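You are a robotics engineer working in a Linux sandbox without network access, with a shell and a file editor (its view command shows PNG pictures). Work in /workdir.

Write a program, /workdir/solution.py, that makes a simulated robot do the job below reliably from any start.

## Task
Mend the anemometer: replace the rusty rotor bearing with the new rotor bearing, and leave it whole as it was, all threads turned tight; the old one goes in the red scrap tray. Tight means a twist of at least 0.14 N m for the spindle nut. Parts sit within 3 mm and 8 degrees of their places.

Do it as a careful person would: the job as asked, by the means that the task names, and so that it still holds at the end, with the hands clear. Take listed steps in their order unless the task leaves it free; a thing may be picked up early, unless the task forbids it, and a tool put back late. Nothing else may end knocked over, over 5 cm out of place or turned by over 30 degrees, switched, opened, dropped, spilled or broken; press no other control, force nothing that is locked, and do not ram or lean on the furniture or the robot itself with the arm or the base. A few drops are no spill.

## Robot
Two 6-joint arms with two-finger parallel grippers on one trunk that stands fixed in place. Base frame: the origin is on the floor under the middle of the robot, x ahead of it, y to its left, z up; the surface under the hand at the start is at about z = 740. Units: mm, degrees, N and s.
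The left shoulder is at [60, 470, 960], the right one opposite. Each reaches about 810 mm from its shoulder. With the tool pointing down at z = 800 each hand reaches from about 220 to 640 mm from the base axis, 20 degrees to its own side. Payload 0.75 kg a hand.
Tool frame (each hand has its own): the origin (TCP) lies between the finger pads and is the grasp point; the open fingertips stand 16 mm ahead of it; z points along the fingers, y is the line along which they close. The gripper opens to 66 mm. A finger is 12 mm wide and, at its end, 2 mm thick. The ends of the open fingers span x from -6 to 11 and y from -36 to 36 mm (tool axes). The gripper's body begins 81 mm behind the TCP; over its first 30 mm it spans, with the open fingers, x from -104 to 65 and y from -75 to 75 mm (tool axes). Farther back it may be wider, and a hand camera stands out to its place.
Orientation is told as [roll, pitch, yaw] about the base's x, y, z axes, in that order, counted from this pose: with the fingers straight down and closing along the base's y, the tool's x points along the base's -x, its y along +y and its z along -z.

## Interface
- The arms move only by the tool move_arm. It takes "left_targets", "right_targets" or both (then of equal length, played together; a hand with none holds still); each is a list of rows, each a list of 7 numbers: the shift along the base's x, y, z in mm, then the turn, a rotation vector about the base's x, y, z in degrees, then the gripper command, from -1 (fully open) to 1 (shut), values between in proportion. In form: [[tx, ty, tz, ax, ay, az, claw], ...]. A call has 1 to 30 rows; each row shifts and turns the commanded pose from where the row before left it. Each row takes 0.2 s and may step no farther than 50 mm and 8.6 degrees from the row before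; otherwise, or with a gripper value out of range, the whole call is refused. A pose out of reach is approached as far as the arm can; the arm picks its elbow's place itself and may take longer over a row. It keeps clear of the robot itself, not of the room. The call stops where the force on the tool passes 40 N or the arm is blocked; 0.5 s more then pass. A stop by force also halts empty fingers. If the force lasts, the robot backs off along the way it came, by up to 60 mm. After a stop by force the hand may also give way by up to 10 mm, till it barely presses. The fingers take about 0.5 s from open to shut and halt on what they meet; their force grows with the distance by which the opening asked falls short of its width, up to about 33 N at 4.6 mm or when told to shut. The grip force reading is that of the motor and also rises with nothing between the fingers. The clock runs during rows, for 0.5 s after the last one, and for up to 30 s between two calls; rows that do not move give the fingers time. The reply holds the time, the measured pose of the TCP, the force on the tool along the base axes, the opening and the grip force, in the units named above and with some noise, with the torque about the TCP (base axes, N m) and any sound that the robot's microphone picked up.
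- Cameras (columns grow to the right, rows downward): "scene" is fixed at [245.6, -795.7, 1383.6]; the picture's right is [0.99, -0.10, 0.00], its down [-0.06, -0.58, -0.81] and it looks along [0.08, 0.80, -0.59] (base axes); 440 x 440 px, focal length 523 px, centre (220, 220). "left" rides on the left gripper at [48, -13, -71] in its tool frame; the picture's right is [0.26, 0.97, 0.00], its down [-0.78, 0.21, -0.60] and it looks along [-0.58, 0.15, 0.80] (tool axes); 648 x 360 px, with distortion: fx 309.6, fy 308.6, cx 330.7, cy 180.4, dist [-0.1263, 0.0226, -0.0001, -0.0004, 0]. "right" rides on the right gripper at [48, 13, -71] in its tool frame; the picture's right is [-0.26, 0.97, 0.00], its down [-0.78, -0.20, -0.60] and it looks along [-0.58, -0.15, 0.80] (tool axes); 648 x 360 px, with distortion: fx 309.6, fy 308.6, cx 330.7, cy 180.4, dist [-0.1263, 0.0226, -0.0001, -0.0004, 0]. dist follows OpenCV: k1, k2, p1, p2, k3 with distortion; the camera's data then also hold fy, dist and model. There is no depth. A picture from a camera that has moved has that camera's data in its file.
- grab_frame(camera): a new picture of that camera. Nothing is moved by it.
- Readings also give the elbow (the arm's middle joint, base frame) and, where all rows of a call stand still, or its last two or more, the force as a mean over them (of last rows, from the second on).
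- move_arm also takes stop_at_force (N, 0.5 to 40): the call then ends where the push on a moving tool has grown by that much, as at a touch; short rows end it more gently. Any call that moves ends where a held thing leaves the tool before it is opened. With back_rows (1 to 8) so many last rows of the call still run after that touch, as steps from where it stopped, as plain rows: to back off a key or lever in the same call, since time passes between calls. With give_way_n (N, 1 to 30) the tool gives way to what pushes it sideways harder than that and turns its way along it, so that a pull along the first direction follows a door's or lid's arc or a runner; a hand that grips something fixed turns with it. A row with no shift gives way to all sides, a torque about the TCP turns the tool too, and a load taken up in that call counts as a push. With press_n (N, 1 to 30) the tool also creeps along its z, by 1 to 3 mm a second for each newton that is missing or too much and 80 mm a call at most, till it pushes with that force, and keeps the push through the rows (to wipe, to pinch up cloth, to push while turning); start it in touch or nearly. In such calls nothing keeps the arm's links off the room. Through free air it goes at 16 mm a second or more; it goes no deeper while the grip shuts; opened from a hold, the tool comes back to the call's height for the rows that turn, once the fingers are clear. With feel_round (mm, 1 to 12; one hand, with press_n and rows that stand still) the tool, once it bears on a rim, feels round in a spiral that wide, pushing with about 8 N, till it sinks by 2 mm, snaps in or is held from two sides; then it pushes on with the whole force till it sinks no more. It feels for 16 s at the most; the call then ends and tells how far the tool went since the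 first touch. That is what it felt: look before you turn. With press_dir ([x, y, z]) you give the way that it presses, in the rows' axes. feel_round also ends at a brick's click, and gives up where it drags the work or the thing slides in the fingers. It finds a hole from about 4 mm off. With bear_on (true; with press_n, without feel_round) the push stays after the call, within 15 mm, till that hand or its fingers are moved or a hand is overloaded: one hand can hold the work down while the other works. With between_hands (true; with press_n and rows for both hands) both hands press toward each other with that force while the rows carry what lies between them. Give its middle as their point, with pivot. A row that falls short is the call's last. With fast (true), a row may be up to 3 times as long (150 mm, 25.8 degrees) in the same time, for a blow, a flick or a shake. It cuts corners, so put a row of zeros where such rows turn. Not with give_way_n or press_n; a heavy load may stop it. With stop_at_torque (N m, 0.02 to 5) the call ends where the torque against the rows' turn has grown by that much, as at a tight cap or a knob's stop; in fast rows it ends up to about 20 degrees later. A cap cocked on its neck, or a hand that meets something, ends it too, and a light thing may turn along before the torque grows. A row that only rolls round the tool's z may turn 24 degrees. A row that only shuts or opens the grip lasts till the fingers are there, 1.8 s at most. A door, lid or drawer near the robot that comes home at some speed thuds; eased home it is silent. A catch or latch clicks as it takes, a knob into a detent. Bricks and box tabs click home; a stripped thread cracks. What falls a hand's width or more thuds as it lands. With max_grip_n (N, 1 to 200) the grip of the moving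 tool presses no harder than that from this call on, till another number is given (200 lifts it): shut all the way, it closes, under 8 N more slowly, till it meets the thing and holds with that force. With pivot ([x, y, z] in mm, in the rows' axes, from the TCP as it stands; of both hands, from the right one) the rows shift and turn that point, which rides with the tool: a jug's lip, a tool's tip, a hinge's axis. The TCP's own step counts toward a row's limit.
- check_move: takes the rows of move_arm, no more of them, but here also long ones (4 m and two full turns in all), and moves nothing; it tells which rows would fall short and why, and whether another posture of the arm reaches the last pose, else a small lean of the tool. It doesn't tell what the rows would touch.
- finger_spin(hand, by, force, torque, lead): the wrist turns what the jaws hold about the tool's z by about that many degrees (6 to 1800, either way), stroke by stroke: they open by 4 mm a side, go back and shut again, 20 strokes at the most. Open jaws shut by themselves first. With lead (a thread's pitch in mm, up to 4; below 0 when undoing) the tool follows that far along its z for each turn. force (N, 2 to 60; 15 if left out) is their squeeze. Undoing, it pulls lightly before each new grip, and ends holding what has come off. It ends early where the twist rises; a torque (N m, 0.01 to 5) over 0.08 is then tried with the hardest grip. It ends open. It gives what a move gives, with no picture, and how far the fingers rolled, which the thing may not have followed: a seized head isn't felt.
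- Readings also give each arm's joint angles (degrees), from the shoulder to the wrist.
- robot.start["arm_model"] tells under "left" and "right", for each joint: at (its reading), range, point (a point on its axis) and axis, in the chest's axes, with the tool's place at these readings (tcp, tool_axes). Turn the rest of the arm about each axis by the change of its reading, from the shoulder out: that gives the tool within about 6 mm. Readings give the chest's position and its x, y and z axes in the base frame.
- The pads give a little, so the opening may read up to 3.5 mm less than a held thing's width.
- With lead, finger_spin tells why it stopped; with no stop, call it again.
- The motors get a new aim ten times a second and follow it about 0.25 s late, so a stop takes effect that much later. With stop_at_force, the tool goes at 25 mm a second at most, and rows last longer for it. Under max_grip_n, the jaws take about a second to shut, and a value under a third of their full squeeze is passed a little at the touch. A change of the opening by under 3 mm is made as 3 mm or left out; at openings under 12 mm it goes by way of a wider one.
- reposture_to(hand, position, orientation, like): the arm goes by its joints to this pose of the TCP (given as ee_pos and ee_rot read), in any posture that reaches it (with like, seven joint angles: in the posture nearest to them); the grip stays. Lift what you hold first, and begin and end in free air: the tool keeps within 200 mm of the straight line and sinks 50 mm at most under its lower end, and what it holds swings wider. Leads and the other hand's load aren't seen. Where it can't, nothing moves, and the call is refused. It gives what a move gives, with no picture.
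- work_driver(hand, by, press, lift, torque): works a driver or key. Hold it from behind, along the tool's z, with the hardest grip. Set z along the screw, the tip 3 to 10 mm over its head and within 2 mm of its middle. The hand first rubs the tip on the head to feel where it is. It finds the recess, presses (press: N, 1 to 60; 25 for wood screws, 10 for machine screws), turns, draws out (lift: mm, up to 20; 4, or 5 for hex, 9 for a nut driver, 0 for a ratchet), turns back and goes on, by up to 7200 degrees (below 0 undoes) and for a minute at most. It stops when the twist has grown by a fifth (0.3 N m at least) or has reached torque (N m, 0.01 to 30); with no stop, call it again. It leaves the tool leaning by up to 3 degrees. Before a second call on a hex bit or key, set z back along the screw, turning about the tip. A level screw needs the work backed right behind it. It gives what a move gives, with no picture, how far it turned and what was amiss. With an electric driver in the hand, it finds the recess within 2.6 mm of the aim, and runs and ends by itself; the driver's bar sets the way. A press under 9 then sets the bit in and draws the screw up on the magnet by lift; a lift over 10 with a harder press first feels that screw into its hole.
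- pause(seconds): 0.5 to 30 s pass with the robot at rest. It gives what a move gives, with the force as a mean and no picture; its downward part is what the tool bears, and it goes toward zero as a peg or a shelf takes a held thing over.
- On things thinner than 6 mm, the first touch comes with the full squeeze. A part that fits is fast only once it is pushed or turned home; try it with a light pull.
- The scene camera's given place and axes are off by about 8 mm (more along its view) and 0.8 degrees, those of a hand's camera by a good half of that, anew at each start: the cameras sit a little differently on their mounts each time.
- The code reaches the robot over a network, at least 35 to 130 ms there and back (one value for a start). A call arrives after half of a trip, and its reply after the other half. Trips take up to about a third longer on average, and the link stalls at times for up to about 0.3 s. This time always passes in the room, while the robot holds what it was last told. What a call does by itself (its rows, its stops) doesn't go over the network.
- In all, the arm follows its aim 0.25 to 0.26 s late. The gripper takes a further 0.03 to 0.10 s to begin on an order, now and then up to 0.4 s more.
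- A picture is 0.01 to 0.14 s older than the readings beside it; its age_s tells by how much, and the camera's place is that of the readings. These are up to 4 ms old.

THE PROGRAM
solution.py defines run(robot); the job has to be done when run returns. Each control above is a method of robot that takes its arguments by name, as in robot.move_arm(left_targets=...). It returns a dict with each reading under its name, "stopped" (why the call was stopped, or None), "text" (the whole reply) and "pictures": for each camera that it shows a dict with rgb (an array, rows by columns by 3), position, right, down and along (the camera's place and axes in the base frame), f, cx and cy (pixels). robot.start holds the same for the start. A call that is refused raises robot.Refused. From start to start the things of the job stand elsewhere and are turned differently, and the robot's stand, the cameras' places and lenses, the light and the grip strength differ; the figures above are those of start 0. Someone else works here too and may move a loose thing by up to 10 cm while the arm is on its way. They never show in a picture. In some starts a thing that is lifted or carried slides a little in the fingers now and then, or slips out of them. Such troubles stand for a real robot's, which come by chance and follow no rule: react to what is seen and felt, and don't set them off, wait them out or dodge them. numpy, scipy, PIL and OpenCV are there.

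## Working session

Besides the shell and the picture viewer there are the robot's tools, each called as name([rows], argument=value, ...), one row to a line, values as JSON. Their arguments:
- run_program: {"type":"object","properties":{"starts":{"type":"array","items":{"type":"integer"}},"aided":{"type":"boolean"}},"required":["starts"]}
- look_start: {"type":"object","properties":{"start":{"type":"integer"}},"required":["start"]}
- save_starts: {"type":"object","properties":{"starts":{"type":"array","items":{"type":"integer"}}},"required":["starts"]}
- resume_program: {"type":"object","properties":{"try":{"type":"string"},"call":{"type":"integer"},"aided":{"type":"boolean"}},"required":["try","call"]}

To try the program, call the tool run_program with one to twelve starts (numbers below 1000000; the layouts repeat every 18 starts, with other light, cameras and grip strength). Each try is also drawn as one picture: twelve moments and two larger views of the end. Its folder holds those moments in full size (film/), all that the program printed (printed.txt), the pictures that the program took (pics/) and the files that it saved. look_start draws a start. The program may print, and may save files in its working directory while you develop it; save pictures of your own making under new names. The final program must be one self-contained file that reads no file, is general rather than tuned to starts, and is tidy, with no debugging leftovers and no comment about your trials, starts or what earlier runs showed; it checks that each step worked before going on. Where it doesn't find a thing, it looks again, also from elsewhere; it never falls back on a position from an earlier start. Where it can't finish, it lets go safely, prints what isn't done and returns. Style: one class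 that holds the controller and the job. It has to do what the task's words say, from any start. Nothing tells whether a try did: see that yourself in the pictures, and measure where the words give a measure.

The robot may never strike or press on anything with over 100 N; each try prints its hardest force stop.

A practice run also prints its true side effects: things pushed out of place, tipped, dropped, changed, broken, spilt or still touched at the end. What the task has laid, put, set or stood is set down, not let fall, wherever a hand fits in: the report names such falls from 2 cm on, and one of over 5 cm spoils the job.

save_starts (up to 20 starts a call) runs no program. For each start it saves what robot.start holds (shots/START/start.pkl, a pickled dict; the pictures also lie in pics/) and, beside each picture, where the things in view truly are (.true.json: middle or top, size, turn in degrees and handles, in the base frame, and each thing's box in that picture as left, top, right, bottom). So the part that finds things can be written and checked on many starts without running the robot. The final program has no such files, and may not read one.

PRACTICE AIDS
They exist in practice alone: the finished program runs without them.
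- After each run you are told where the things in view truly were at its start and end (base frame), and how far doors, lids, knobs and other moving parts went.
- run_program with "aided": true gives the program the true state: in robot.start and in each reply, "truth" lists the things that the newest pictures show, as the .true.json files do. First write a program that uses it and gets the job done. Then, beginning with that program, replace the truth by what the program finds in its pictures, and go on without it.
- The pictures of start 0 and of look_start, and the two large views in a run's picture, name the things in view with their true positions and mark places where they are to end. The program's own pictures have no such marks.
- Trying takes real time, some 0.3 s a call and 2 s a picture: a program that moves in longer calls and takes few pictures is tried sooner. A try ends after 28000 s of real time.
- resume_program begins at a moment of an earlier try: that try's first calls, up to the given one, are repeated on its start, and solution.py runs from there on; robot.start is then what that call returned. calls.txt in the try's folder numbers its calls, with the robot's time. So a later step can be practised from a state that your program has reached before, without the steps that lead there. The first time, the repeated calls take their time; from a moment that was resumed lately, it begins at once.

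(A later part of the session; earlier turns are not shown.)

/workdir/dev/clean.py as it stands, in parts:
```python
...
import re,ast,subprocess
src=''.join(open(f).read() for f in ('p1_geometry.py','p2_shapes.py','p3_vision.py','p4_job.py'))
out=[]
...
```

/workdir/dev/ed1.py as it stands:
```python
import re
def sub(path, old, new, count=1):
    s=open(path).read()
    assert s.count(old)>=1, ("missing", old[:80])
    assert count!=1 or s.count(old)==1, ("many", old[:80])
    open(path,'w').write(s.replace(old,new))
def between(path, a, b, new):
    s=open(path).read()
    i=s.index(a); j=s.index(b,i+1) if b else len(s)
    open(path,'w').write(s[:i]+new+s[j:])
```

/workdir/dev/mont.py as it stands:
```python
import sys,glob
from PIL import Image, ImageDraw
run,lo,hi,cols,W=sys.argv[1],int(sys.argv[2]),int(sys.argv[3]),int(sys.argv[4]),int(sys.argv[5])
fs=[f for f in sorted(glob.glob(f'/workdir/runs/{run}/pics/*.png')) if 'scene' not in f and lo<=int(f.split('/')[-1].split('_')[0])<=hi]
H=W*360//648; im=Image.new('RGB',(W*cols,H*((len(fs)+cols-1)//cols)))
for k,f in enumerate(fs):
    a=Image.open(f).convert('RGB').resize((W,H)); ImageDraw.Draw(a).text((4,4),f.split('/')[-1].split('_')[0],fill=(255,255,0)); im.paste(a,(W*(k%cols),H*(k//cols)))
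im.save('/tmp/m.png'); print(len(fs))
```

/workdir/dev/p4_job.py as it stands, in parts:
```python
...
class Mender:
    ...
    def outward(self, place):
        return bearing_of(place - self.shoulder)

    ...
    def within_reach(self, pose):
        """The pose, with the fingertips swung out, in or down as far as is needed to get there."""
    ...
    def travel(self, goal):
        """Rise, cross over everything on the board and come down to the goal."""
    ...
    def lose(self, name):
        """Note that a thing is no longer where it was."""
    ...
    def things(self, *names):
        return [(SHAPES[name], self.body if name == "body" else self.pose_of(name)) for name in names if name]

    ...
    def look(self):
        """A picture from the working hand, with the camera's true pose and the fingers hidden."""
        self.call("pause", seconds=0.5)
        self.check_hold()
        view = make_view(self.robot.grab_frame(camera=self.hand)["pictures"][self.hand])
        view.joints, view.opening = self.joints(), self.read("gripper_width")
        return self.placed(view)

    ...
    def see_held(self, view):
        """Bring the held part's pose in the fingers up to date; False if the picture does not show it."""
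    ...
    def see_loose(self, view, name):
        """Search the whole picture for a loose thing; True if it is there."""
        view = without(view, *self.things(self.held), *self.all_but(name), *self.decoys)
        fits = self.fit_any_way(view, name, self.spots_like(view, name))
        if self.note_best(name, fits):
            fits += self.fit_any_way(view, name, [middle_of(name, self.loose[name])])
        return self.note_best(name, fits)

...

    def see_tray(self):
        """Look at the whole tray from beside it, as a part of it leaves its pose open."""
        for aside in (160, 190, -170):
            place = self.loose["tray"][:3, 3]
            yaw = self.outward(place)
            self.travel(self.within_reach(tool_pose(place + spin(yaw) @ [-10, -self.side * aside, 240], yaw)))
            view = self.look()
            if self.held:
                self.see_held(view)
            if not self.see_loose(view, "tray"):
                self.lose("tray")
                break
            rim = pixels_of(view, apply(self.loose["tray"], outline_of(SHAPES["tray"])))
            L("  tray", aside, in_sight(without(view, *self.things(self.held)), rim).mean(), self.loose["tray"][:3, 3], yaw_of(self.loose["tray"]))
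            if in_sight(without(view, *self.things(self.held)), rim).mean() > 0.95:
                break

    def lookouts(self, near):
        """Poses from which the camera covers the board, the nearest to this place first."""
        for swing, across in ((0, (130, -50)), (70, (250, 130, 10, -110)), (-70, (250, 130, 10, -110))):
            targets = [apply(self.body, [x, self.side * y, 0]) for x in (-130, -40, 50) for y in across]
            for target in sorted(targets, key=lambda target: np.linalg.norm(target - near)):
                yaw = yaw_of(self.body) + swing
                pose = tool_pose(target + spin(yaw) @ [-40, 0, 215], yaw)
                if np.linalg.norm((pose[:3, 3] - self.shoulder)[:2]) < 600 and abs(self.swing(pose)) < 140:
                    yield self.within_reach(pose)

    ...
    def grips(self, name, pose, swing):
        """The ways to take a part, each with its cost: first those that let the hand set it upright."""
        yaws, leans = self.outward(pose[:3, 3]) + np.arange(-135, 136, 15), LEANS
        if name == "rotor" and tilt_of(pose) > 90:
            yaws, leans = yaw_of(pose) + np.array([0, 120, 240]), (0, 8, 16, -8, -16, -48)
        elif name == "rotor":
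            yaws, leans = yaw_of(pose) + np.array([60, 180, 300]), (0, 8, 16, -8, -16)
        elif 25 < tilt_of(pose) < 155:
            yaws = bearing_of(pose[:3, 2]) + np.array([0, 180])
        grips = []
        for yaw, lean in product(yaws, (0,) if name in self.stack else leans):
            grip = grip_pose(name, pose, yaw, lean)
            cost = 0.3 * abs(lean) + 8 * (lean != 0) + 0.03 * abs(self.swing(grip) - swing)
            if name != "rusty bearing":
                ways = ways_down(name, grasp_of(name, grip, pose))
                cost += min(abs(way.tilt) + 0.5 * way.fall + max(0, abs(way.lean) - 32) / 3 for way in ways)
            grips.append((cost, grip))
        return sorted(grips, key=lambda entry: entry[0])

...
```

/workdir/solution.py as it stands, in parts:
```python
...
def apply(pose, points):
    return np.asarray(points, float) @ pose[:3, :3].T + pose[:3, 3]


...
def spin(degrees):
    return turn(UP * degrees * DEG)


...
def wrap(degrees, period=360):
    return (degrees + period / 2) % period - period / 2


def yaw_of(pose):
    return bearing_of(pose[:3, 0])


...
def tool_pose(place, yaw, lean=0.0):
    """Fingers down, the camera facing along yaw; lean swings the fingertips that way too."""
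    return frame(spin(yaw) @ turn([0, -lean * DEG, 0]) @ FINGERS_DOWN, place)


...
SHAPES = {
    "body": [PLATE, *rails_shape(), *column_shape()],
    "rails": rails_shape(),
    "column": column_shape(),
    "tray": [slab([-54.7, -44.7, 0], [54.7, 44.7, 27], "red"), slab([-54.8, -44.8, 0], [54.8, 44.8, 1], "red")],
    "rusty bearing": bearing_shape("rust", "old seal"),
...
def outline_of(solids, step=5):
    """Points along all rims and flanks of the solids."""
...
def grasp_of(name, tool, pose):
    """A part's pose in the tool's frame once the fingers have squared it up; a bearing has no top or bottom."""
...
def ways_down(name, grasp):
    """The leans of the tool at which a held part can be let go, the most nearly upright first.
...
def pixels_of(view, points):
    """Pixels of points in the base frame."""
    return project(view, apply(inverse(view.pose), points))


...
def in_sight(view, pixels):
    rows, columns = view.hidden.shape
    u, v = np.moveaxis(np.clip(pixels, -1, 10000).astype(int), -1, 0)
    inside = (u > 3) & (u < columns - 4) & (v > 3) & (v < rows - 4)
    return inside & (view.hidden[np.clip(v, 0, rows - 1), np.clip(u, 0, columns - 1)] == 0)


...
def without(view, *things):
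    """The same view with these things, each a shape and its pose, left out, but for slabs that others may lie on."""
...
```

```bash
cd /workdir/dev; python3 - <<'E'
from ed1 import *
between('p4_job.py','    def see_tray(self):','    def lookouts(self, near):','''    def see_tray(self):
        """Look at the tray from beside it; the fullest view counts, as a part of it leaves its pose open."""
        fullest, pose = 0.0, self.loose["tray"]
        for aside in (160, 190, -170):
            yaw = self.outward(pose[:3, 3])
            self.travel(self.within_reach(tool_pose(pose[:3, 3] + spin(yaw) @ [-10, -self.side * aside, 240], yaw)))
            view = self.look()
            if self.held:
                self.see_held(view)
            if self.see_loose(view, "tray"):
                rim = pixels_of(view, apply(self.loose["tray"], outline_of(SHAPES["tray"])))
                shown = in_sight(without(view, *self.things(self.held)), rim).mean()
                L("  tray", aside, shown, self.loose["tray"][:3, 3], yaw_of(self.loose["tray"]))
                if shown > fullest:
                    fullest, pose = shown, self.loose["tray"]
            elif fullest < 0.7:
                return self.lose("tray")
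            if fullest > 0.95:
                break
        self.loose["tray"] = pose

''')
sub('p4_job.py','''            if name != "rusty bearing":
                ways = ways_down(name, grasp_of(name, grip, pose))''','''            if name == "rotor" and name in self.loose:  # taken as it was put down, each cup returns to its place
                cost += 2 * (abs(wrap(yaw - yaw_of(pose))) < 150)
            if name != "rusty bearing":
                ways = ways_down(name, grasp_of(name, grip, pose))''')
E
python3 clean.py; diff clean_056.txt ../solution.py; cp ../solution.py clean_058.txt
```

```text
leftover set()
2012 lines
1245c1245,1246
<         """Look at the whole tray from beside it, as a part of it leaves its pose open."""
---
>         """Look at the tray from beside it; the fullest view counts, as a part of it leaves its pose open."""
>         fullest, pose = 0.0, self.loose["tray"]
1247,1249c1248,1249
<             place = self.loose["tray"][:3, 3]
<             yaw = self.outward(place)
<             self.travel(self.within_reach(tool_pose(place + spin(yaw) @ [-10, -self.side * aside, 240], yaw)))
---
>             yaw = self.outward(pose[:3, 3])
>             self.travel(self.within_reach(tool_pose(pose[:3, 3] + spin(yaw) @ [-10, -self.side * aside, 240], yaw)))
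1253,1257c1253,1260
<             if not self.see_loose(view, "tray"):
<                 self.lose("tray")
<                 break
<             rim = pixels_of(view, apply(self.loose["tray"], outline_of(SHAPES["tray"])))
<             if in_sight(without(view, *self.things(self.held)), rim).mean() > 0.95:
---
>             if self.see_loose(view, "tray"):
>                 rim = pixels_of(view, apply(self.loose["tray"], outline_of(SHAPES["tray"])))
>                 shown = in_sight(without(view, *self.things(self.held)), rim).mean()
>                 if shown > fullest:
>                     fullest, pose = shown, self.loose["tray"]
>             elif fullest < 0.7:
>                 return self.lose("tray")
>             if fullest > 0.95:
1258a1262
>         self.loose["tray"] = pose
1409a1414,1415
>             if name == "rotor" and name in self.loose:  # taken as it was put down, each cup returns to its place
>                 cost += 2 * (abs(wrap(yaw - yaw_of(pose))) < 150)
```

run_program(starts=[160,161,162,163,164,165,166,172,175,176,193,194])

```text
start 160: the program ran to its end; ended at 918 s after 617 calls; force stops 0; side effects: none; picture: runs/058_start160/film.png
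truly, at the start (base frame, mm): new rotor bearing middle [378.0, -16.0, 757.0], turned -99.0 degrees; cup rotor middle [347.0, -129.0, 836.0], turned -90.0 degrees; rain cowl middle [350.0, -110.0, 853.0], turned -90.0 degrees; spindle nut middle [350.0, -110.0, 870.0], turned -90.0 degrees; rusty rotor bearing middle [350.0, -110.0, 819.0], turned -90.0 degrees; red scrap tray inside top [324.0, -323.0, 754.0], turned -24.0 degrees; anemometer body middle [350.0, -110.0, 811.0], turned -90.0 degrees; anemometer kit board middle [320.0, -110.0, 749.0], turned -90.0 degrees; scrap tray middle [324.0, -323.0, 764.0], turned -24.0 degrees; anemometer leaflet middle [655.0, -93.0, 873.0], turned -78.0 degrees
truly, at the end (base frame, mm): new rotor bearing middle [349.0, -110.0, 819.0], turned 2.0 degrees; cup rotor middle [346.0, -129.0, 836.0], turned -91.0 degrees; rain cowl middle [350.0, -110.0, 853.0], turned -98.0 degrees; spindle nut middle [349.0, -110.0, 870.0], turned 137.0 degrees; rusty rotor bearing middle [324.0, -322.0, 761.0], turned -85.0 degrees; red scrap tray inside top [324.0, -323.0, 754.0], turned -24.0 degrees; anemometer body middle [349.0, -110.0, 811.0], turned -90.0 degrees; anemometer kit board middle [320.0, -110.0, 749.0], turned -90.0 degrees; scrap tray middle [324.0, -323.0, 764.0], turned -24.0 degrees; anemometer leaflet middle [655.0, -93.0, 873.0], turned -78.0 degrees; orange t-shirt middle [532.0, 413.0, 784.0], its own corners (two of the hem, then the upper outer ends) [[524.0, 507.0, 744.0], [552.0, 403.0, 742.0], [404.0, 494.0, 752.0], [592.0, 482.0, 741.0]], the middle of its top edge [500.0, 303.0, 744.0], 12% lying open
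The anemometer has its new bearing, the nut is tight and the rusty bearing is in the tray.

start 161: the program ran to its end; ended at 834 s after 611 calls; force stops 0; side effects: none; picture: runs/058_start161/film.png
truly, at the start (base frame, mm): new rotor bearing middle [325.0, -165.0, 757.0], turned 168.0 degrees; cup rotor middle [397.0, -79.0, 836.0], turned -90.0 degrees; rain cowl middle [400.0, -60.0, 853.0], turned -90.0 degrees; spindle nut middle [400.0, -60.0, 870.0], turned -90.0 degrees; rusty rotor bearing middle [400.0, -60.0, 819.0], turned -90.0 degrees; red scrap tray inside top [352.0, -260.0, 754.0], turned 5.0 degrees; anemometer body middle [400.0, -60.0, 811.0], turned -90.0 degrees; anemometer kit board middle [370.0, -60.0, 749.0], turned -90.0 degrees; scrap tray middle [352.0, -260.0, 764.0], turned 5.0 degrees; anemometer leaflet middle [681.0, 30.0, 873.0], turned -80.0 degrees
truly, at the end (base frame, mm): new rotor bearing middle [400.0, -60.0, 819.0], turned 170.0 degrees; cup rotor middle [396.0, -78.0, 836.0], turned -90.0 degrees; rain cowl middle [400.0, -59.0, 853.0], turned -85.0 degrees; spindle nut middle [400.0, -60.0, 870.0], turned 117.0 degrees; rusty rotor bearing middle [351.0, -258.0, 761.0], turned -55.0 degrees; red scrap tray inside top [352.0, -260.0, 754.0], turned 5.0 degrees; anemometer body middle [400.0, -60.0, 811.0], turned -91.0 degrees; anemometer kit board middle [370.0, -60.0, 749.0], turned -90.0 degrees; scrap tray middle [352.0, -260.0, 764.0], turned 5.0 degrees; anemometer leaflet middle [681.0, 30.0, 873.0], turned -80.0 degrees; orange t-shirt middle [582.0, 463.0, 784.0], its own corners (two of the hem, then the upper outer ends) [[574.0, 557.0, 744.0], [602.0, 453.0, 742.0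], [453.0, 544.0, 752.0], [642.0, 532.0, 741.0]], the middle of its top edge [550.0, 353.0, 744.0], 12% lying open
The anemometer has its new bearing, the nut is tight and the rusty bearing is in the tray.

start 162: the program ran to its end; ended at 824 s after 608 calls; force stops 0; side effects: none; picture: runs/058_start162/film.png
truly, at the start (base frame, mm): new rotor bearing middle [327.0, -190.0, 757.0], turned -45.0 degrees; cup rotor middle [347.0, -79.0, 836.0], turned -90.0 degrees; rain cowl middle [350.0, -60.0, 853.0], turned -90.0 degrees; spindle nut middle [350.0, -60.0, 870.0], turned -90.0 degrees; red scrap tray inside top [390.0, -320.0, 754.0], turned -90.0 degrees; scrap tray middle [390.0, -320.0, 764.0], turned -90.0 degrees; anemometer body middle [350.0, -60.0, 811.0], turned -90.0 degrees; anemometer kit board middle [320.0, -60.0, 749.0], turned -90.0 degrees; anemometer leaflet middle [628.0, -65.0, 873.0], turned -81.0 degrees
truly, at the end (base frame, mm): new rotor bearing middle [349.0, -60.0, 819.0], turned -37.0 degrees; cup rotor middle [346.0, -79.0, 836.0], turned -90.0 degrees; rain cowl middle [350.0, -60.0, 853.0], turned -130.0 degrees; spindle nut middle [350.0, -60.0, 870.0], turned 125.0 degrees; rusty rotor bearing middle [389.0, -320.0, 761.0], turned -150.0 degrees; red scrap tray inside top [390.0, -320.0, 754.0], turned -90.0 degrees; anemometer body middle [350.0, -60.0, 811.0], turned -91.0 degrees; anemometer kit board middle [320.0, -60.0, 749.0], turned -90.0 degrees; anemometer leaflet middle [628.0, -65.0, 873.0], turned -81.0 degrees; scrap tray middle [390.0, -320.0, 764.0], turned -90.0 degrees; orange t-shirt middle [533.0, 463.0, 784.0], its own corners (two of the hem, then the upper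 outer ends) [[524.0, 557.0, 744.0], [552.0, 453.0, 742.0], [404.0, 544.0, 752.0], [592.0, 532.0, 741.0]], the middle of its top edge [500.0, 353.0, 744.0], 12% lying open
The anemometer has its new bearing, the nut is tight and the rusty bearing is in the tray.

start 163: the program ran to its end; ended at 814 s after 581 calls; force stops 0; side effects: none; picture: runs/058_start163/film.png
truly, at the start (base frame, mm): new rotor bearing middle [289.0, -200.0, 757.0], turned -101.0 degrees; cup rotor middle [397.0, -79.0, 836.0], turned -90.0 degrees; rain cowl middle [400.0, -60.0, 853.0], turned -90.0 degrees; spindle nut middle [400.0, -60.0, 870.0], turned -90.0 degrees; rusty rotor bearing middle [400.0, -60.0, 819.0], turned -90.0 degrees; red scrap tray inside top [440.0, -320.0, 754.0], turned -90.0 degrees; anemometer body middle [400.0, -60.0, 811.0], turned -90.0 degrees; anemometer kit board middle [370.0, -60.0, 749.0], turned -90.0 degrees; scrap tray middle [440.0, -320.0, 764.0], turned -90.0 degrees; anemometer leaflet middle [666.0, -52.0, 873.0], turned -85.0 degrees
truly, at the end (base frame, mm): new rotor bearing middle [400.0, -60.0, 819.0], turned -99.0 degrees; cup rotor middle [396.0, -79.0, 836.0], turned -92.0 degrees; rain cowl middle [399.0, -60.0, 853.0], turned -11.0 degrees; spindle nut middle [399.0, -60.0, 870.0], turned 130.0 degrees; rusty rotor bearing middle [439.0, -320.0, 761.0], turned -149.0 degrees; red scrap tray inside top [440.0, -320.0, 754.0], turned -90.0 degrees; anemometer body middle [399.0, -60.0, 811.0], turned -90.0 degrees; anemometer kit board middle [370.0, -60.0, 749.0], turned -90.0 degrees; anemometer leaflet middle [666.0, -52.0, 873.0], turned -85.0 degrees; scrap tray middle [440.0,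 -320.0, 764.0], turned -90.0 degrees; orange t-shirt middle [583.0, 463.0, 784.0], its own corners (two of the hem, then the upper outer ends) [[574.0, 557.0, 744.0], [602.0, 453.0, 742.0], [454.0, 544.0, 752.0], [642.0, 532.0, 741.0]], the middle of its top edge [550.0, 353.0, 744.0], 12% lying open
The anemometer has its new bearing, the nut is tight and the rusty bearing is in the tray.

start 164: the program ran to its end; ended at 887 s after 659 calls; force stops 0; side effects: none; picture: runs/058_start164/film.png
truly, at the start (base frame, mm): new rotor bearing middle [467.0, 22.0, 757.0], turned 12.0 degrees; cup rotor middle [447.0, -79.0, 836.0], turned -90.0 degrees; rain cowl middle [450.0, -60.0, 853.0], turned -90.0 degrees; spindle nut middle [450.0, -60.0, 870.0], turned -90.0 degrees; rusty rotor bearing middle [450.0, -60.0, 819.0], turned -90.0 degrees; red scrap tray inside top [416.0, -235.0, 754.0], turned -36.0 degrees; scrap tray middle [416.0, -235.0, 764.0], turned -36.0 degrees; anemometer body middle [450.0, -60.0, 811.0], turned -90.0 degrees; anemometer kit board middle [420.0, -60.0, 749.0], turned -90.0 degrees
truly, at the end (base frame, mm): new rotor bearing middle [449.0, -61.0, 819.0], turned 50.0 degrees; cup rotor middle [446.0, -80.0, 836.0], turned -91.0 degrees; rain cowl middle [450.0, -61.0, 853.0], turned -55.0 degrees; spindle nut middle [449.0, -61.0, 870.0], turned 138.0 degrees; rusty rotor bearing middle [414.0, -233.0, 761.0], turned -96.0 degrees; red scrap tray inside top [416.0, -235.0, 754.0], turned -36.0 degrees; anemometer body middle [449.0, -61.0, 811.0], turned -90.0 degrees; anemometer kit board middle [420.0, -60.0, 749.0], turned -90.0 degrees; scrap tray middle [416.0, -235.0, 764.0], turned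 -36.0 degrees; anemometer leaflet middle [764.0, -103.0, 873.0], turned -106.0 degrees
The anemometer has its new bearing, the nut is tight and the rusty bearing is in the tray.

start 165: the program ran to its end; ended at 948 s after 670 calls; force stops 0; side effects: none; picture: runs/058_start165/film.png
truly, at the start (base frame, mm): new rotor bearing middle [341.0, -169.0, 757.0], turned 69.0 degrees; cup rotor middle [447.0, -79.0, 836.0], turned -90.0 degrees; rain cowl middle [450.0, -60.0, 853.0], turned -90.0 degrees; spindle nut middle [450.0, -60.0, 870.0], turned -90.0 degrees; rusty rotor bearing middle [450.0, -60.0, 819.0], turned -90.0 degrees; red scrap tray inside top [472.0, -237.0, 754.0], turned -94.0 degrees; anemometer body middle [450.0, -60.0, 811.0], turned -90.0 degrees; anemometer kit board middle [420.0, -60.0, 749.0], turned -90.0 degrees; scrap tray middle [472.0, -237.0, 764.0], turned -94.0 degrees; anemometer leaflet middle [698.0, -155.0, 873.0], turned -90.0 degrees
truly, at the end (base frame, mm): new rotor bearing middle [449.0, -60.0, 819.0], turned 98.0 degrees; cup rotor middle [446.0, -79.0, 836.0], turned -88.0 degrees; rain cowl middle [449.0, -60.0, 853.0], turned -8.0 degrees; spindle nut middle [449.0, -60.0, 870.0], turned 4.0 degrees; rusty rotor bearing middle [471.0, -237.0, 761.0], turned -147.0 degrees; red scrap tray inside top [472.0, -237.0, 754.0], turned -94.0 degrees; anemometer body middle [449.0, -60.0, 811.0], turned -90.0 degrees; anemometer kit board middle [420.0, -60.0, 749.0], turned -90.0 degrees; scrap tray middle [472.0, -237.0, 764.0], turned -94.0 degrees; anemometer leaflet middle [698.0, -155.0, 873.0], turned -90.0 degrees
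The anemometer has its new bearing, the nut is tight and the rusty bearing is in the tray.

start 166: the program ran to its end; ended at 787 s after 593 calls; force stops 0; side effects: none; picture: runs/058_start166/film.png
truly, at the start (base frame, mm): new rotor bearing middle [326.0, -186.0, 757.0], turned 165.0 degrees; cup rotor middle [447.0, -79.0, 836.0], turned -90.0 degrees; rain cowl middle [450.0, -60.0, 853.0], turned -90.0 degrees; spindle nut middle [450.0, -60.0, 870.0], turned -90.0 degrees; rusty rotor bearing middle [450.0, -60.0, 819.0], turned -90.0 degrees; red scrap tray inside top [490.0, -320.0, 754.0], turned -90.0 degrees; anemometer body middle [450.0, -60.0, 811.0], turned -90.0 degrees; anemometer kit board middle [420.0, -60.0, 749.0], turned -90.0 degrees; scrap tray middle [490.0, -320.0, 764.0], turned -90.0 degrees; anemometer leaflet middle [726.0, -188.0, 873.0], turned -84.0 degrees
truly, at the end (base frame, mm): new rotor bearing middle [449.0, -60.0, 819.0], turned 163.0 degrees; cup rotor middle [445.0, -79.0, 836.0], turned -91.0 degrees; rain cowl middle [449.0, -60.0, 853.0], turned -2.0 degrees; spindle nut middle [449.0, -61.0, 870.0], turned 120.0 degrees; rusty rotor bearing middle [489.0, -319.0, 761.0], turned -149.0 degrees; red scrap tray inside top [490.0, -320.0, 754.0], turned -90.0 degrees; anemometer body middle [449.0, -61.0, 811.0], turned -90.0 degrees; anemometer kit board middle [420.0, -60.0, 749.0], turned -90.0 degrees; anemometer leaflet middle [726.0, -188.0, 873.0], turned -84.0 degrees; scrap tray middle [490.0, -320.0, 764.0], turned -90.0 degrees
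The anemometer has its new bearing, the nut is tight and the rusty bearing is in the tray.

start 172: the program ran to its end; ended at 807 s after 591 calls; force stops 0; side effects: none; picture: runs/058_start172/film.png
truly, at the start (base frame, mm): new rotor bearing middle [357.0, -217.0, 757.0], turned 144.0 degrees; cup rotor middle [447.0, -79.0, 836.0], turned -90.0 degrees; rain cowl middle [450.0, -60.0, 853.0], turned -90.0 degrees; spindle nut middle [450.0, -60.0, 870.0], turned -90.0 degrees; rusty rotor bearing middle [450.0, -60.0, 819.0], turned -90.0 degrees; red scrap tray inside top [490.0, -320.0, 754.0], turned -90.0 degrees; anemometer body middle [450.0, -60.0, 811.0], turned -90.0 degrees; anemometer kit board middle [420.0, -60.0, 749.0], turned -90.0 degrees; scrap tray middle [490.0, -320.0, 764.0], turned -90.0 degrees
truly, at the end (base frame, mm): new rotor bearing middle [449.0, -60.0, 819.0], turned 150.0 degrees; cup rotor middle [446.0, -79.0, 836.0], turned -90.0 degrees; rain cowl middle [450.0, -60.0, 853.0], turned -91.0 degrees; spindle nut middle [449.0, -60.0, 870.0], turned -153.0 degrees; rusty rotor bearing middle [490.0, -319.0, 761.0], turned -138.0 degrees; red scrap tray inside top [490.0, -320.0, 754.0], turned -90.0 degrees; anemometer body middle [449.0, -60.0, 811.0], turned -90.0 degrees; anemometer kit board middle [420.0, -60.0, 749.0], turned -90.0 degrees; anemometer leaflet middle [703.0, 0.0, 873.0], turned -90.0 degrees; scrap tray middle [490.0, -320.0, 764.0], turned -90.0 degrees
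The anemometer has its new bearing, the nut is tight and the rusty bearing is in the tray.

start 175: the program ran to its end; ended at 795 s after 582 calls; force stops 0; side effects: none; picture: runs/058_start175/film.png
truly, at the start (base frame, mm): new rotor bearing middle [359.0, -178.0, 757.0], turned -124.0 degrees; cup rotor middle [447.0, -79.0, 836.0], turned -90.0 degrees; rain cowl middle [450.0, -60.0, 853.0], turned -90.0 degrees; spindle nut middle [450.0, -60.0, 870.0], turned -90.0 degrees; rusty rotor bearing middle [450.0, -60.0, 819.0], turned -90.0 degrees; red scrap tray inside top [391.0, -294.0, 754.0], turned -49.0 degrees; scrap tray middle [391.0, -294.0, 764.0], turned -49.0 degrees; anemometer body middle [450.0, -60.0, 811.0], turned -90.0 degrees; anemometer kit board middle [420.0, -60.0, 749.0], turned -90.0 degrees
truly, at the end (base frame, mm): new rotor bearing middle [450.0, -60.0, 819.0], turned -121.0 degrees; cup rotor middle [446.0, -78.0, 836.0], turned -91.0 degrees; rain cowl middle [449.0, -59.0, 853.0], turned -88.0 degrees; spindle nut middle [449.0, -60.0, 870.0], turned -171.0 degrees; rusty rotor bearing middle [392.0, -294.0, 761.0], turned -106.0 degrees; red scrap tray inside top [391.0, -294.0, 754.0], turned -49.0 degrees; anemometer body middle [449.0, -60.0, 811.0], turned -90.0 degrees; anemometer kit board middle [420.0, -60.0, 749.0], turned -90.0 degrees; anemometer leaflet middle [735.0, -83.0, 873.0], turned -92.0 degrees; scrap tray middle [391.0, -294.0, 764.0], turned -49.0 degrees
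The anemometer has its new bearing, the nut is tight and the rusty bearing is in the tray.

start 176: the program ran to its end; ended at 824 s after 607 calls; force stops 0; side effects: none; picture: runs/058_start176/film.png
truly, at the start (base frame, mm): new rotor bearing middle [526.0, 165.0, 757.0], turned -68.0 degrees; cup rotor middle [442.0, 260.0, 836.0], turned -45.0 degrees; rain cowl middle [431.0, 276.0, 853.0], turned -45.0 degrees; spindle nut middle [431.0, 276.0, 870.0], turned -45.0 degrees; rusty rotor bearing middle [431.0, 276.0, 819.0], turned -45.0 degrees; red scrap tray inside top [458.0, 42.0, 754.0], turned -131.0 degrees; scrap tray middle [458.0, 42.0, 764.0], turned -131.0 degrees; anemometer kit board middle [410.0, 255.0, 749.0], turned -45.0 degrees; anemometer body middle [431.0, 276.0, 811.0], turned -45.0 degrees; anemometer leaflet middle [666.0, 473.0, 873.0], turned -63.0 degrees
truly, at the end (base frame, mm): new rotor bearing middle [431.0, 276.0, 819.0], turned -63.0 degrees; cup rotor middle [442.0, 261.0, 836.0], turned -45.0 degrees; rain cowl middle [431.0, 277.0, 853.0], turned -53.0 degrees; spindle nut middle [431.0, 276.0, 870.0], turned -172.0 degrees; rusty rotor bearing middle [460.0, 41.0, 761.0], turned -70.0 degrees; red scrap tray inside top [458.0, 43.0, 754.0], turned -131.0 degrees; anemometer body middle [431.0, 276.0, 811.0], turned -45.0 degrees; anemometer kit board middle [410.0, 255.0, 749.0], turned -45.0 degrees; scrap tray middle [458.0, 43.0, 764.0], turned -131.0 degrees; anemometer leaflet middle [666.0, 473.0, 873.0], turned -63.0 degrees; wire brush middle [658.0, -445.0, 870.0], turned -135.0 degrees
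The anemometer has its new bearing, the nut is tight and the rusty bearing is in the tray.

start 193: the program ran to its end; ended at 841 s after 588 calls; force stops 0; side effects: none; picture: runs/058_start193/film.png
truly, at the start (base frame, mm): new rotor bearing middle [359.0, -178.0, 757.0], turned -124.0 degrees; cup rotor middle [447.0, -79.0, 836.0], turned -90.0 degrees; rain cowl middle [450.0, -60.0, 853.0], turned -90.0 degrees; spindle nut middle [450.0, -60.0, 870.0], turned -90.0 degrees; rusty rotor bearing middle [450.0, -60.0, 819.0], turned -90.0 degrees; red scrap tray inside top [391.0, -294.0, 754.0], turned -49.0 degrees; scrap tray middle [391.0, -294.0, 764.0], turned -49.0 degrees; anemometer body middle [450.0, -60.0, 811.0], turned -90.0 degrees; anemometer kit board middle [420.0, -60.0, 749.0], turned -90.0 degrees
truly, at the end (base frame, mm): new rotor bearing middle [450.0, -60.0, 819.0], turned -123.0 degrees; cup rotor middle [446.0, -79.0, 836.0], turned -91.0 degrees; rain cowl middle [450.0, -60.0, 853.0], turned -90.0 degrees; spindle nut middle [450.0, -60.0, 870.0], turned -171.0 degrees; rusty rotor bearing middle [391.0, -293.0, 761.0], turned -79.0 degrees; red scrap tray inside top [391.0, -294.0, 754.0], turned -49.0 degrees; anemometer body middle [450.0, -60.0, 811.0], turned -91.0 degrees; anemometer kit board middle [420.0, -60.0, 749.0], turned -90.0 degrees; anemometer leaflet middle [735.0, -83.0, 873.0], turned -92.0 degrees; scrap tray middle [391.0, -294.0, 764.0], turned -49.0 degrees
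The anemometer has its new bearing, the nut is tight and the rusty bearing is in the tray.

start 194: the program ran to its end; ended at 1030 s after 706 calls; force stops 0; side effects: none; picture: runs/058_start194/film.png
truly, at the start (base frame, mm): new rotor bearing middle [526.0, 165.0, 757.0], turned -68.0 degrees; cup rotor middle [442.0, 260.0, 836.0], turned -45.0 degrees; rain cowl middle [431.0, 276.0, 853.0], turned -45.0 degrees; spindle nut middle [431.0, 276.0, 870.0], turned -45.0 degrees; rusty rotor bearing middle [431.0, 276.0, 819.0], turned -45.0 degrees; red scrap tray inside top [458.0, 42.0, 754.0], turned -131.0 degrees; scrap tray middle [458.0, 42.0, 764.0], turned -131.0 degrees; anemometer kit board middle [410.0, 255.0, 749.0], turned -45.0 degrees; anemometer body middle [431.0, 276.0, 811.0], turned -45.0 degrees; anemometer leaflet middle [666.0, 473.0, 873.0], turned -63.0 degrees
truly, at the end (base frame, mm): new rotor bearing middle [431.0, 277.0, 819.0], turned -60.0 degrees; cup rotor middle [443.0, 261.0, 836.0], turned -45.0 degrees; rain cowl middle [431.0, 277.0, 853.0], turned -50.0 degrees; spindle nut middle [431.0, 277.0, 870.0], turned 127.0 degrees; rusty rotor bearing middle [458.0, 41.0, 761.0], turned -71.0 degrees; red scrap tray inside top [458.0, 43.0, 754.0], turned -131.0 degrees; anemometer body middle [431.0, 277.0, 811.0], turned -45.0 degrees; anemometer kit board middle [410.0, 255.0, 749.0], turned -45.0 degrees; scrap tray middle [458.0, 43.0, 764.0], turned -131.0 degrees; anemometer leaflet middle [666.0, 473.0, 873.0], turned -63.0 degrees; wire brush middle [658.0, -445.0, 870.0], turned -135.0 degrees
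The anemometer has its new bearing, the nut is tight and the rusty bearing is in the tray.
```

```bash
cd /workdir; python3 dev/mont.py 058_start165 40 800 11 172; cp /tmp/m.png /tmp/a.png; python3 dev/mont.py 058_start194 40 800 11 172; cp /tmp/m.png /tmp/b.png; python3 dev/mont.py 058_start164 40 800 11 172; cp /tmp/m.png /tmp/c.png; tail -32 runs/058_start165/calls.txt | tr '\n' ';'
```

```text
79
94
88
639 887.3 s move_arm;640 893.2 s move_arm;641 894.6 s move_arm;642 898.4 s move_arm;643 899.4 s move_arm;644 900.3 s move_arm;645 901.7 s move_arm;646 907.7 s move_arm;647 909.1 s move_arm;648 912.9 s move_arm;649 913.8 s move_arm;650 915.2 s move_arm;651 921.2 s move_arm;652 922.6 s move_arm;653 926.3 s move_arm;654 927.7 s move_arm;655 929.7 s move_arm;656 931.5 s move_arm;657 932.6 s move_arm;658 933.6 s move_arm;659 934.6 s move_arm;660 935.6 s move_arm;661 936.6 s move_arm;662 937.5 s move_arm;663 938.5 s move_arm;664 939.9 s move_arm;665 941.9 s move_arm;666 943.6 s move_arm;667 944.6 s move_arm;668 945.7 s pause;669 945.8 s grab_frame;670 947.7 s move_arm;
```

View /tmp/a.png

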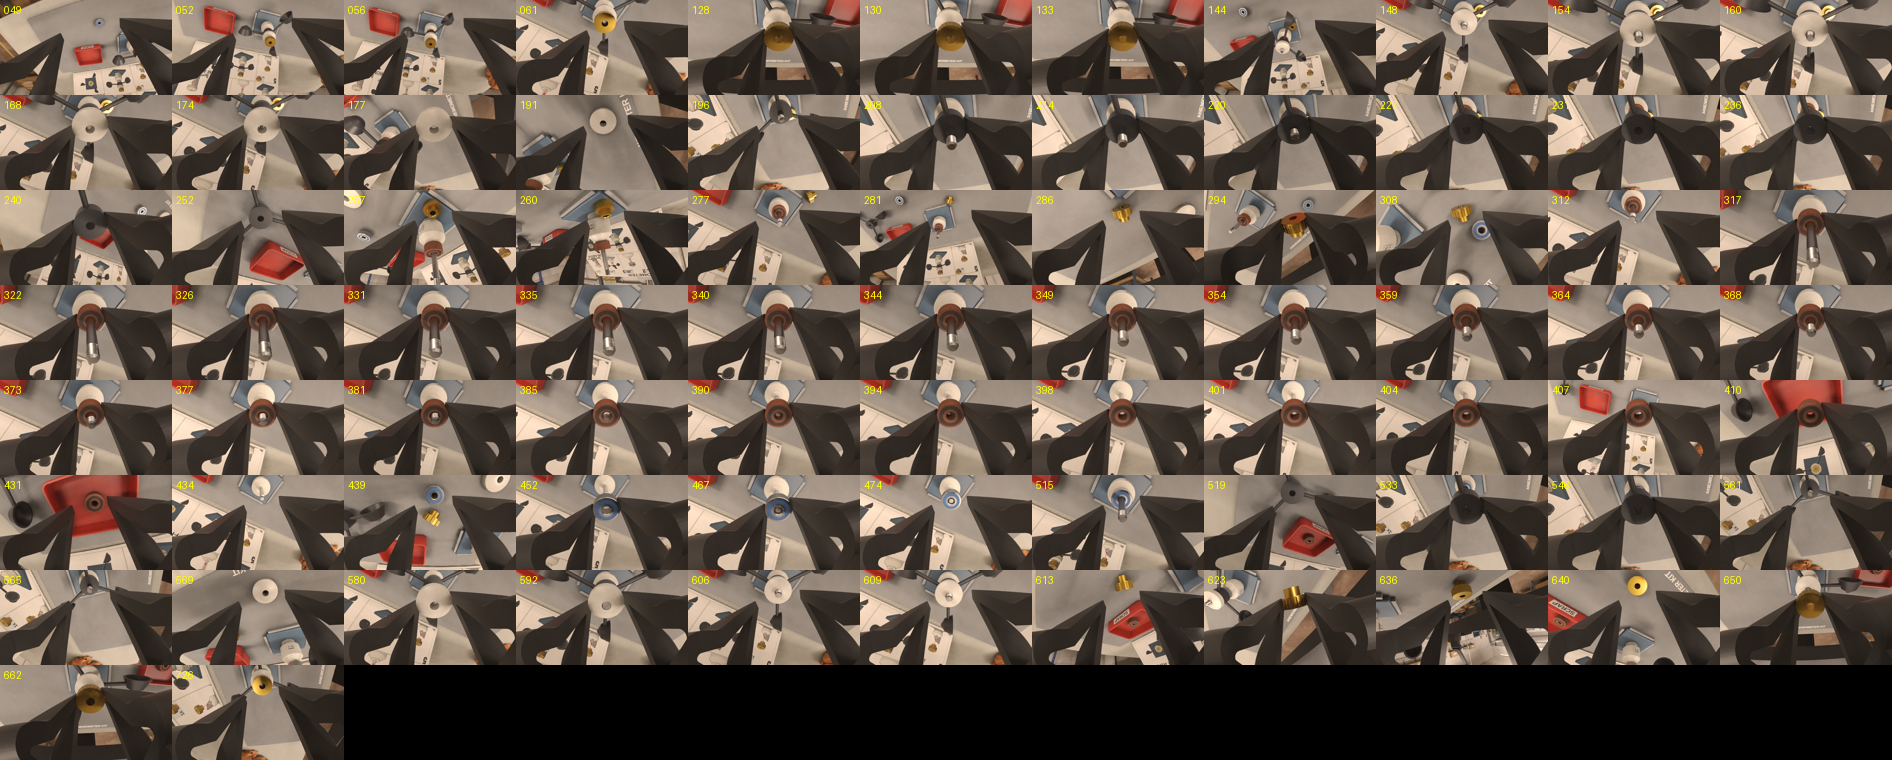

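View /tmp/b.png

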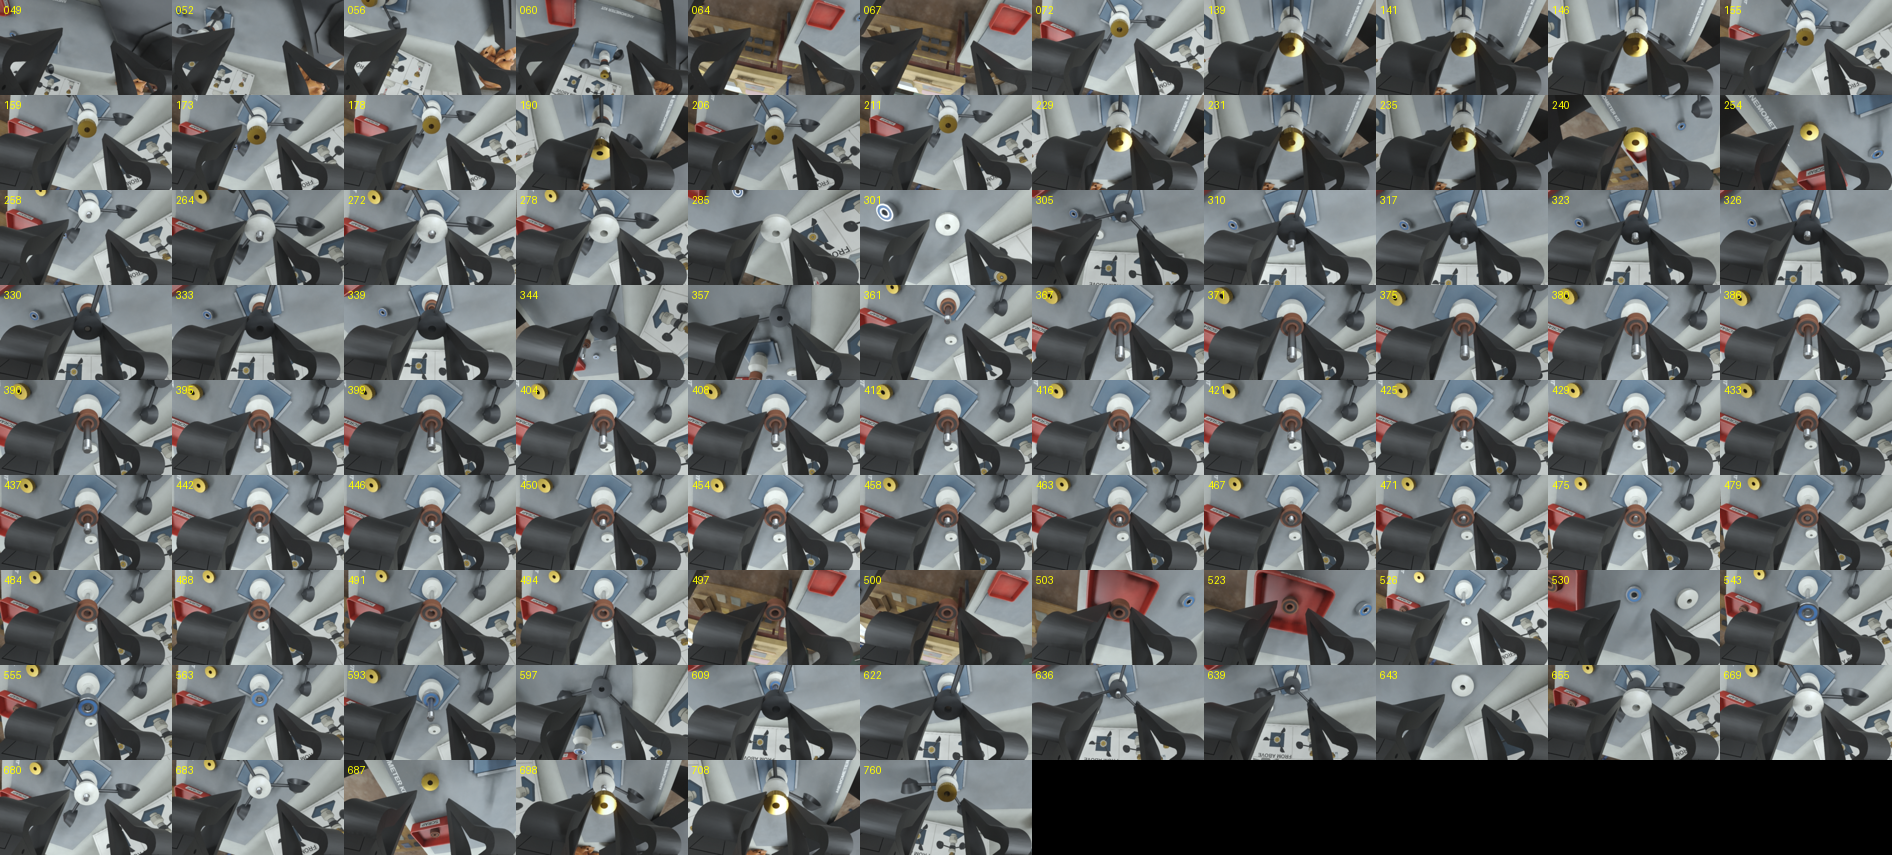

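View /tmp/c.png

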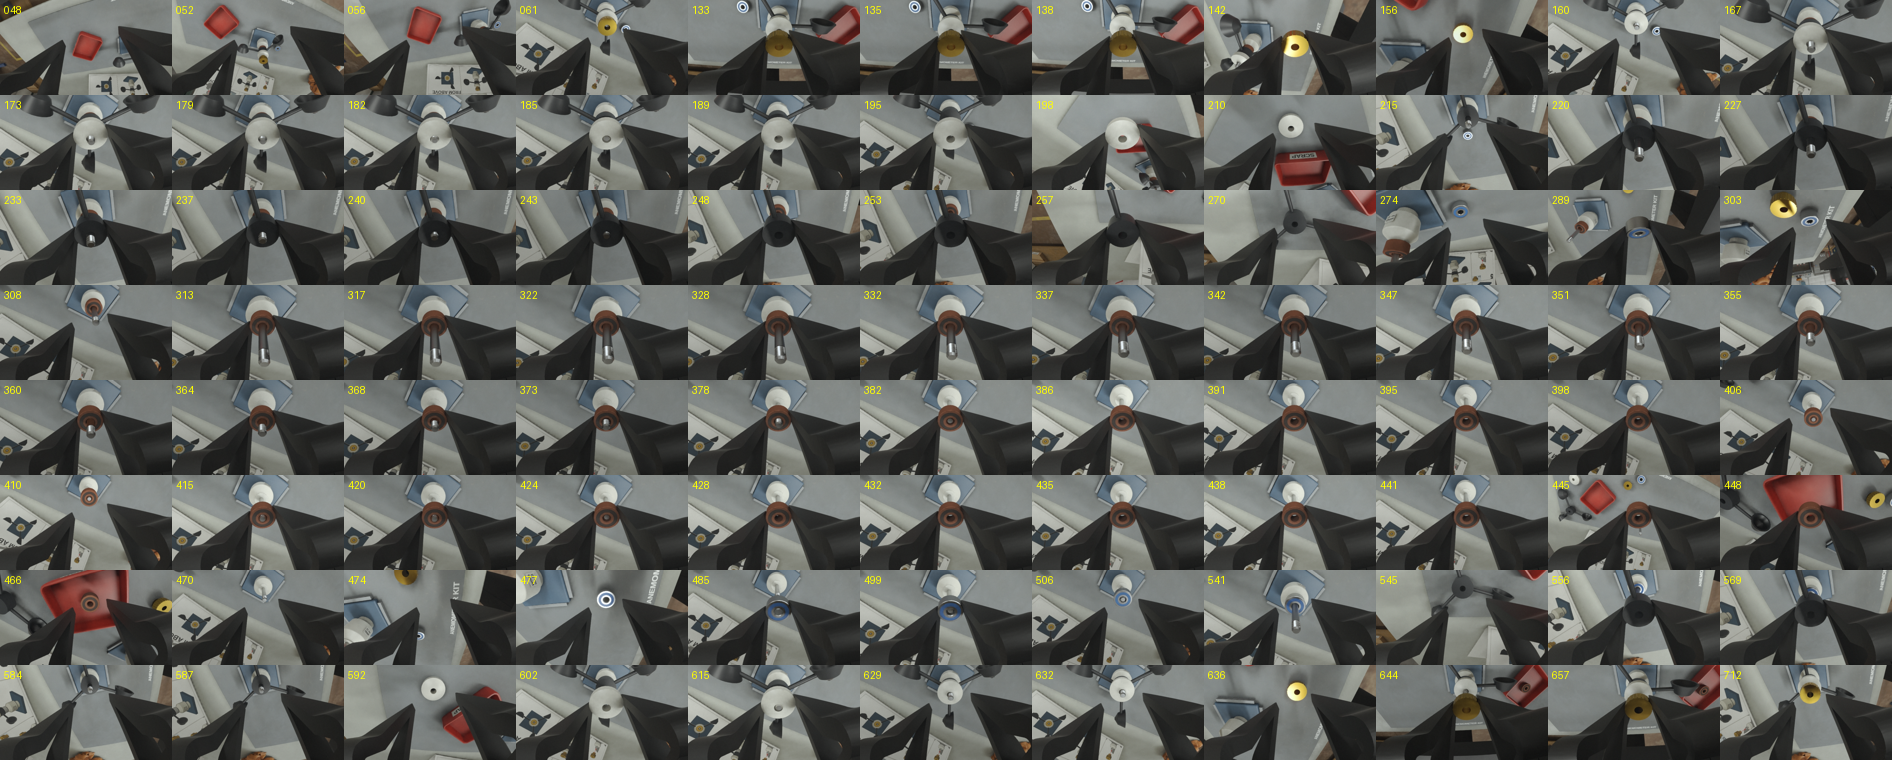

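```bash
cd /workdir; grep -n "TIGHT\|^STROKE" solution.py; sed -n '/def screw_down/,/def rotor_turn/p' solution.py; sed -n '/def regrip/,/^    def [a-z_]*(self.*):$/p' solution.py | head -30; cat runs/055_start129/printed.txt | tail -30; ls dev/*.py
```

```text
776:STROKE = 300
777:TIGHTENING_TORQUE = 0.22
1864:                resisted = not self.roll(-100, 4, stop_at_torque=TIGHTENING_TORQUE)
    def screw_down(self):
        """Turn the nut stroke by stroke till it resists, and then slowly till it is tight."""
        seat, snug = PARTS["nut"].seat, False
        if not self.held:
            self.go(shifted(self.approach("nut"), UP * 6), pace=10)
        for _ in range(14):
            if not self.held:
                self.grip_nut(60 if snug else STROKE / 2 - 5)
            height, before = self.height_of("nut"), self.swing(self.tool())
            if snug:
                resisted = not self.roll(-100, 4, stop_at_torque=TIGHTENING_TORQUE)
            else:
                resisted = not self.roll(-STROKE, 12, stop_at_torque=0.12)
            turned = (before - self.swing(self.tool()) + 20) % 360 - 20
            self.ease_off()
            self.release_nut(max(seat, height - THREAD_PITCH * turned / 360))
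            if snug and resisted:
                return
            snug = resisted
        raise InterruptedError("the nut does not get tight")

    def rotor_turn(self):
dev/base.py
dev/clean.py
dev/core.py
dev/e1.py
dev/e10.py
dev/e2.py
dev/e3.py
dev/e4.py
dev/e5.py
dev/e6.py
dev/e7.py
dev/e8.py
dev/e9.py
dev/ed1.py
dev/ed2.py
dev/ed52.py
dev/ed53.py
dev/ed54.py
dev/ex.py
dev/f1.py
dev/f2.py
dev/f3.py
dev/f4.py
dev/f5.py
dev/f6.py
dev/g1.py
dev/geo.py
dev/k.py
dev/lifts.py
dev/mont.py
dev/off.py
dev/p1_geometry.py
dev/p2_shapes.py
dev/p3_vision.py
dev/p4_job.py
dev/rec.py
dev/t1.py
dev/t10.py
dev/t11.py
dev/t12.py
dev/t13.py
dev/t14.py
dev/t15.py
dev/t16.py
dev/t17.py
dev/t18.py
dev/t19.py
dev/t2.py
dev/t20.py
dev/t21.py
dev/t22.py
dev/t23.py
dev/t24.py
dev/t25.py
dev/t26.py
dev/t27.py
dev/t28.py
dev/t29.py
dev/t3.py
dev/t30.py
dev/t31.py
dev/t32.py
dev/t33.py
dev/t34.py
dev/t35.py
dev/t36.py
dev/t37.py
dev/t38.py
dev/t39.py
dev/t4.py
dev/t40.py
dev/t41.py
dev/t42.py
dev/t43.py
dev/t44.py
dev/t45.py
dev/t46.py
dev/t47.py
dev/t48.py
dev/t49.py
dev/t5.py
dev/t50.py
dev/t51.py
dev/t52.py
dev/t6.py
dev/t7.py
dev/t8.py
dev/t9.py
```

```bash
cd /workdir; cmp solution.py dev/clean_058.txt && cat > solution.py <<'E'
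def run(robot):
    r = robot.start
    print("at the stop:", r["stopped"], "| yaw", r["right_ee_rot"][2], "torque z", r["right_torque"][2], "opening", r["right_gripper_width"])
    for k in range(8):
        r = robot.move_arm(right_targets=[[0, 0, 0, 0, 0, -2, 1], [0, 0, 0, 0, 0, 0, 1], [0, 0, 0, 0, 0, 0, 1]])
        print("asked", 2 * (k + 1), "deg more: yaw", r["right_ee_rot"][2], "torque z", r["right_torque"][2])
        if abs(r["right_torque"][2]) > 0.42:
            break
    r = robot.move_arm(right_targets=[[0, 0, 0, 0, 0, 0, -0.2]] * 3)
    robot.move_arm(right_targets=[[0, 0, 20, 0, 0, 0, -0.2]] * 2)
    robot.grab_frame(camera="right")
E
```

```text
(no output)
```

resume_program(try="058_start165", call=665)

```text
start 165: the program ran to its end; ended at 949 s after 7 calls; force stops 0; side effects: none; picture: runs/059_start165/film.png
truly, at the start (base frame, mm): new rotor bearing middle [341.0, -169.0, 757.0], turned 69.0 degrees; cup rotor middle [447.0, -79.0, 836.0], turned -90.0 degrees; rain cowl middle [450.0, -60.0, 853.0], turned -90.0 degrees; spindle nut middle [450.0, -60.0, 870.0], turned -90.0 degrees; rusty rotor bearing middle [450.0, -60.0, 819.0], turned -90.0 degrees; red scrap tray inside top [472.0, -237.0, 754.0], turned -94.0 degrees; anemometer body middle [450.0, -60.0, 811.0], turned -90.0 degrees; anemometer kit board middle [420.0, -60.0, 749.0], turned -90.0 degrees; scrap tray middle [472.0, -237.0, 764.0], turned -94.0 degrees; anemometer leaflet middle [698.0, -155.0, 873.0], turned -90.0 degrees
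truly, at the end (base frame, mm): new rotor bearing middle [449.0, -60.0, 819.0], turned 98.0 degrees; cup rotor middle [446.0, -79.0, 836.0], turned -89.0 degrees; rain cowl middle [449.0, -60.0, 853.0], turned -8.0 degrees; spindle nut middle [449.0, -60.0, 870.0], turned 3.0 degrees; rusty rotor bearing middle [471.0, -237.0, 761.0], turned -147.0 degrees; red scrap tray inside top [472.0, -237.0, 754.0], turned -94.0 degrees; anemometer body middle [449.0, -60.0, 811.0], turned -90.0 degrees; anemometer kit board middle [420.0, -60.0, 749.0], turned -90.0 degrees; scrap tray middle [472.0, -237.0, 764.0], turned -94.0 degrees; anemometer leaflet middle [698.0, -155.0, 873.0], turned -90.0 degrees
at the stop: stopped in row 5 (right hand): the torque grew by the amount asked; the commanded pose is now the measured one | yaw 92.6 torque z -0.28 opening 24.8
asked 2 deg more: yaw 92.5 torque z 0.0
asked 4 deg more: yaw 92.0 torque z 0.29
asked 6 deg more: yaw 90.4 torque z 0.35
asked 8 deg more: yaw 89.3 torque z 0.47
```

```bash
cd /workdir; cp dev/clean_058.txt solution.py; python3 -m py_compile solution.py; wc -l solution.py
```

```text
2011 solution.py
```

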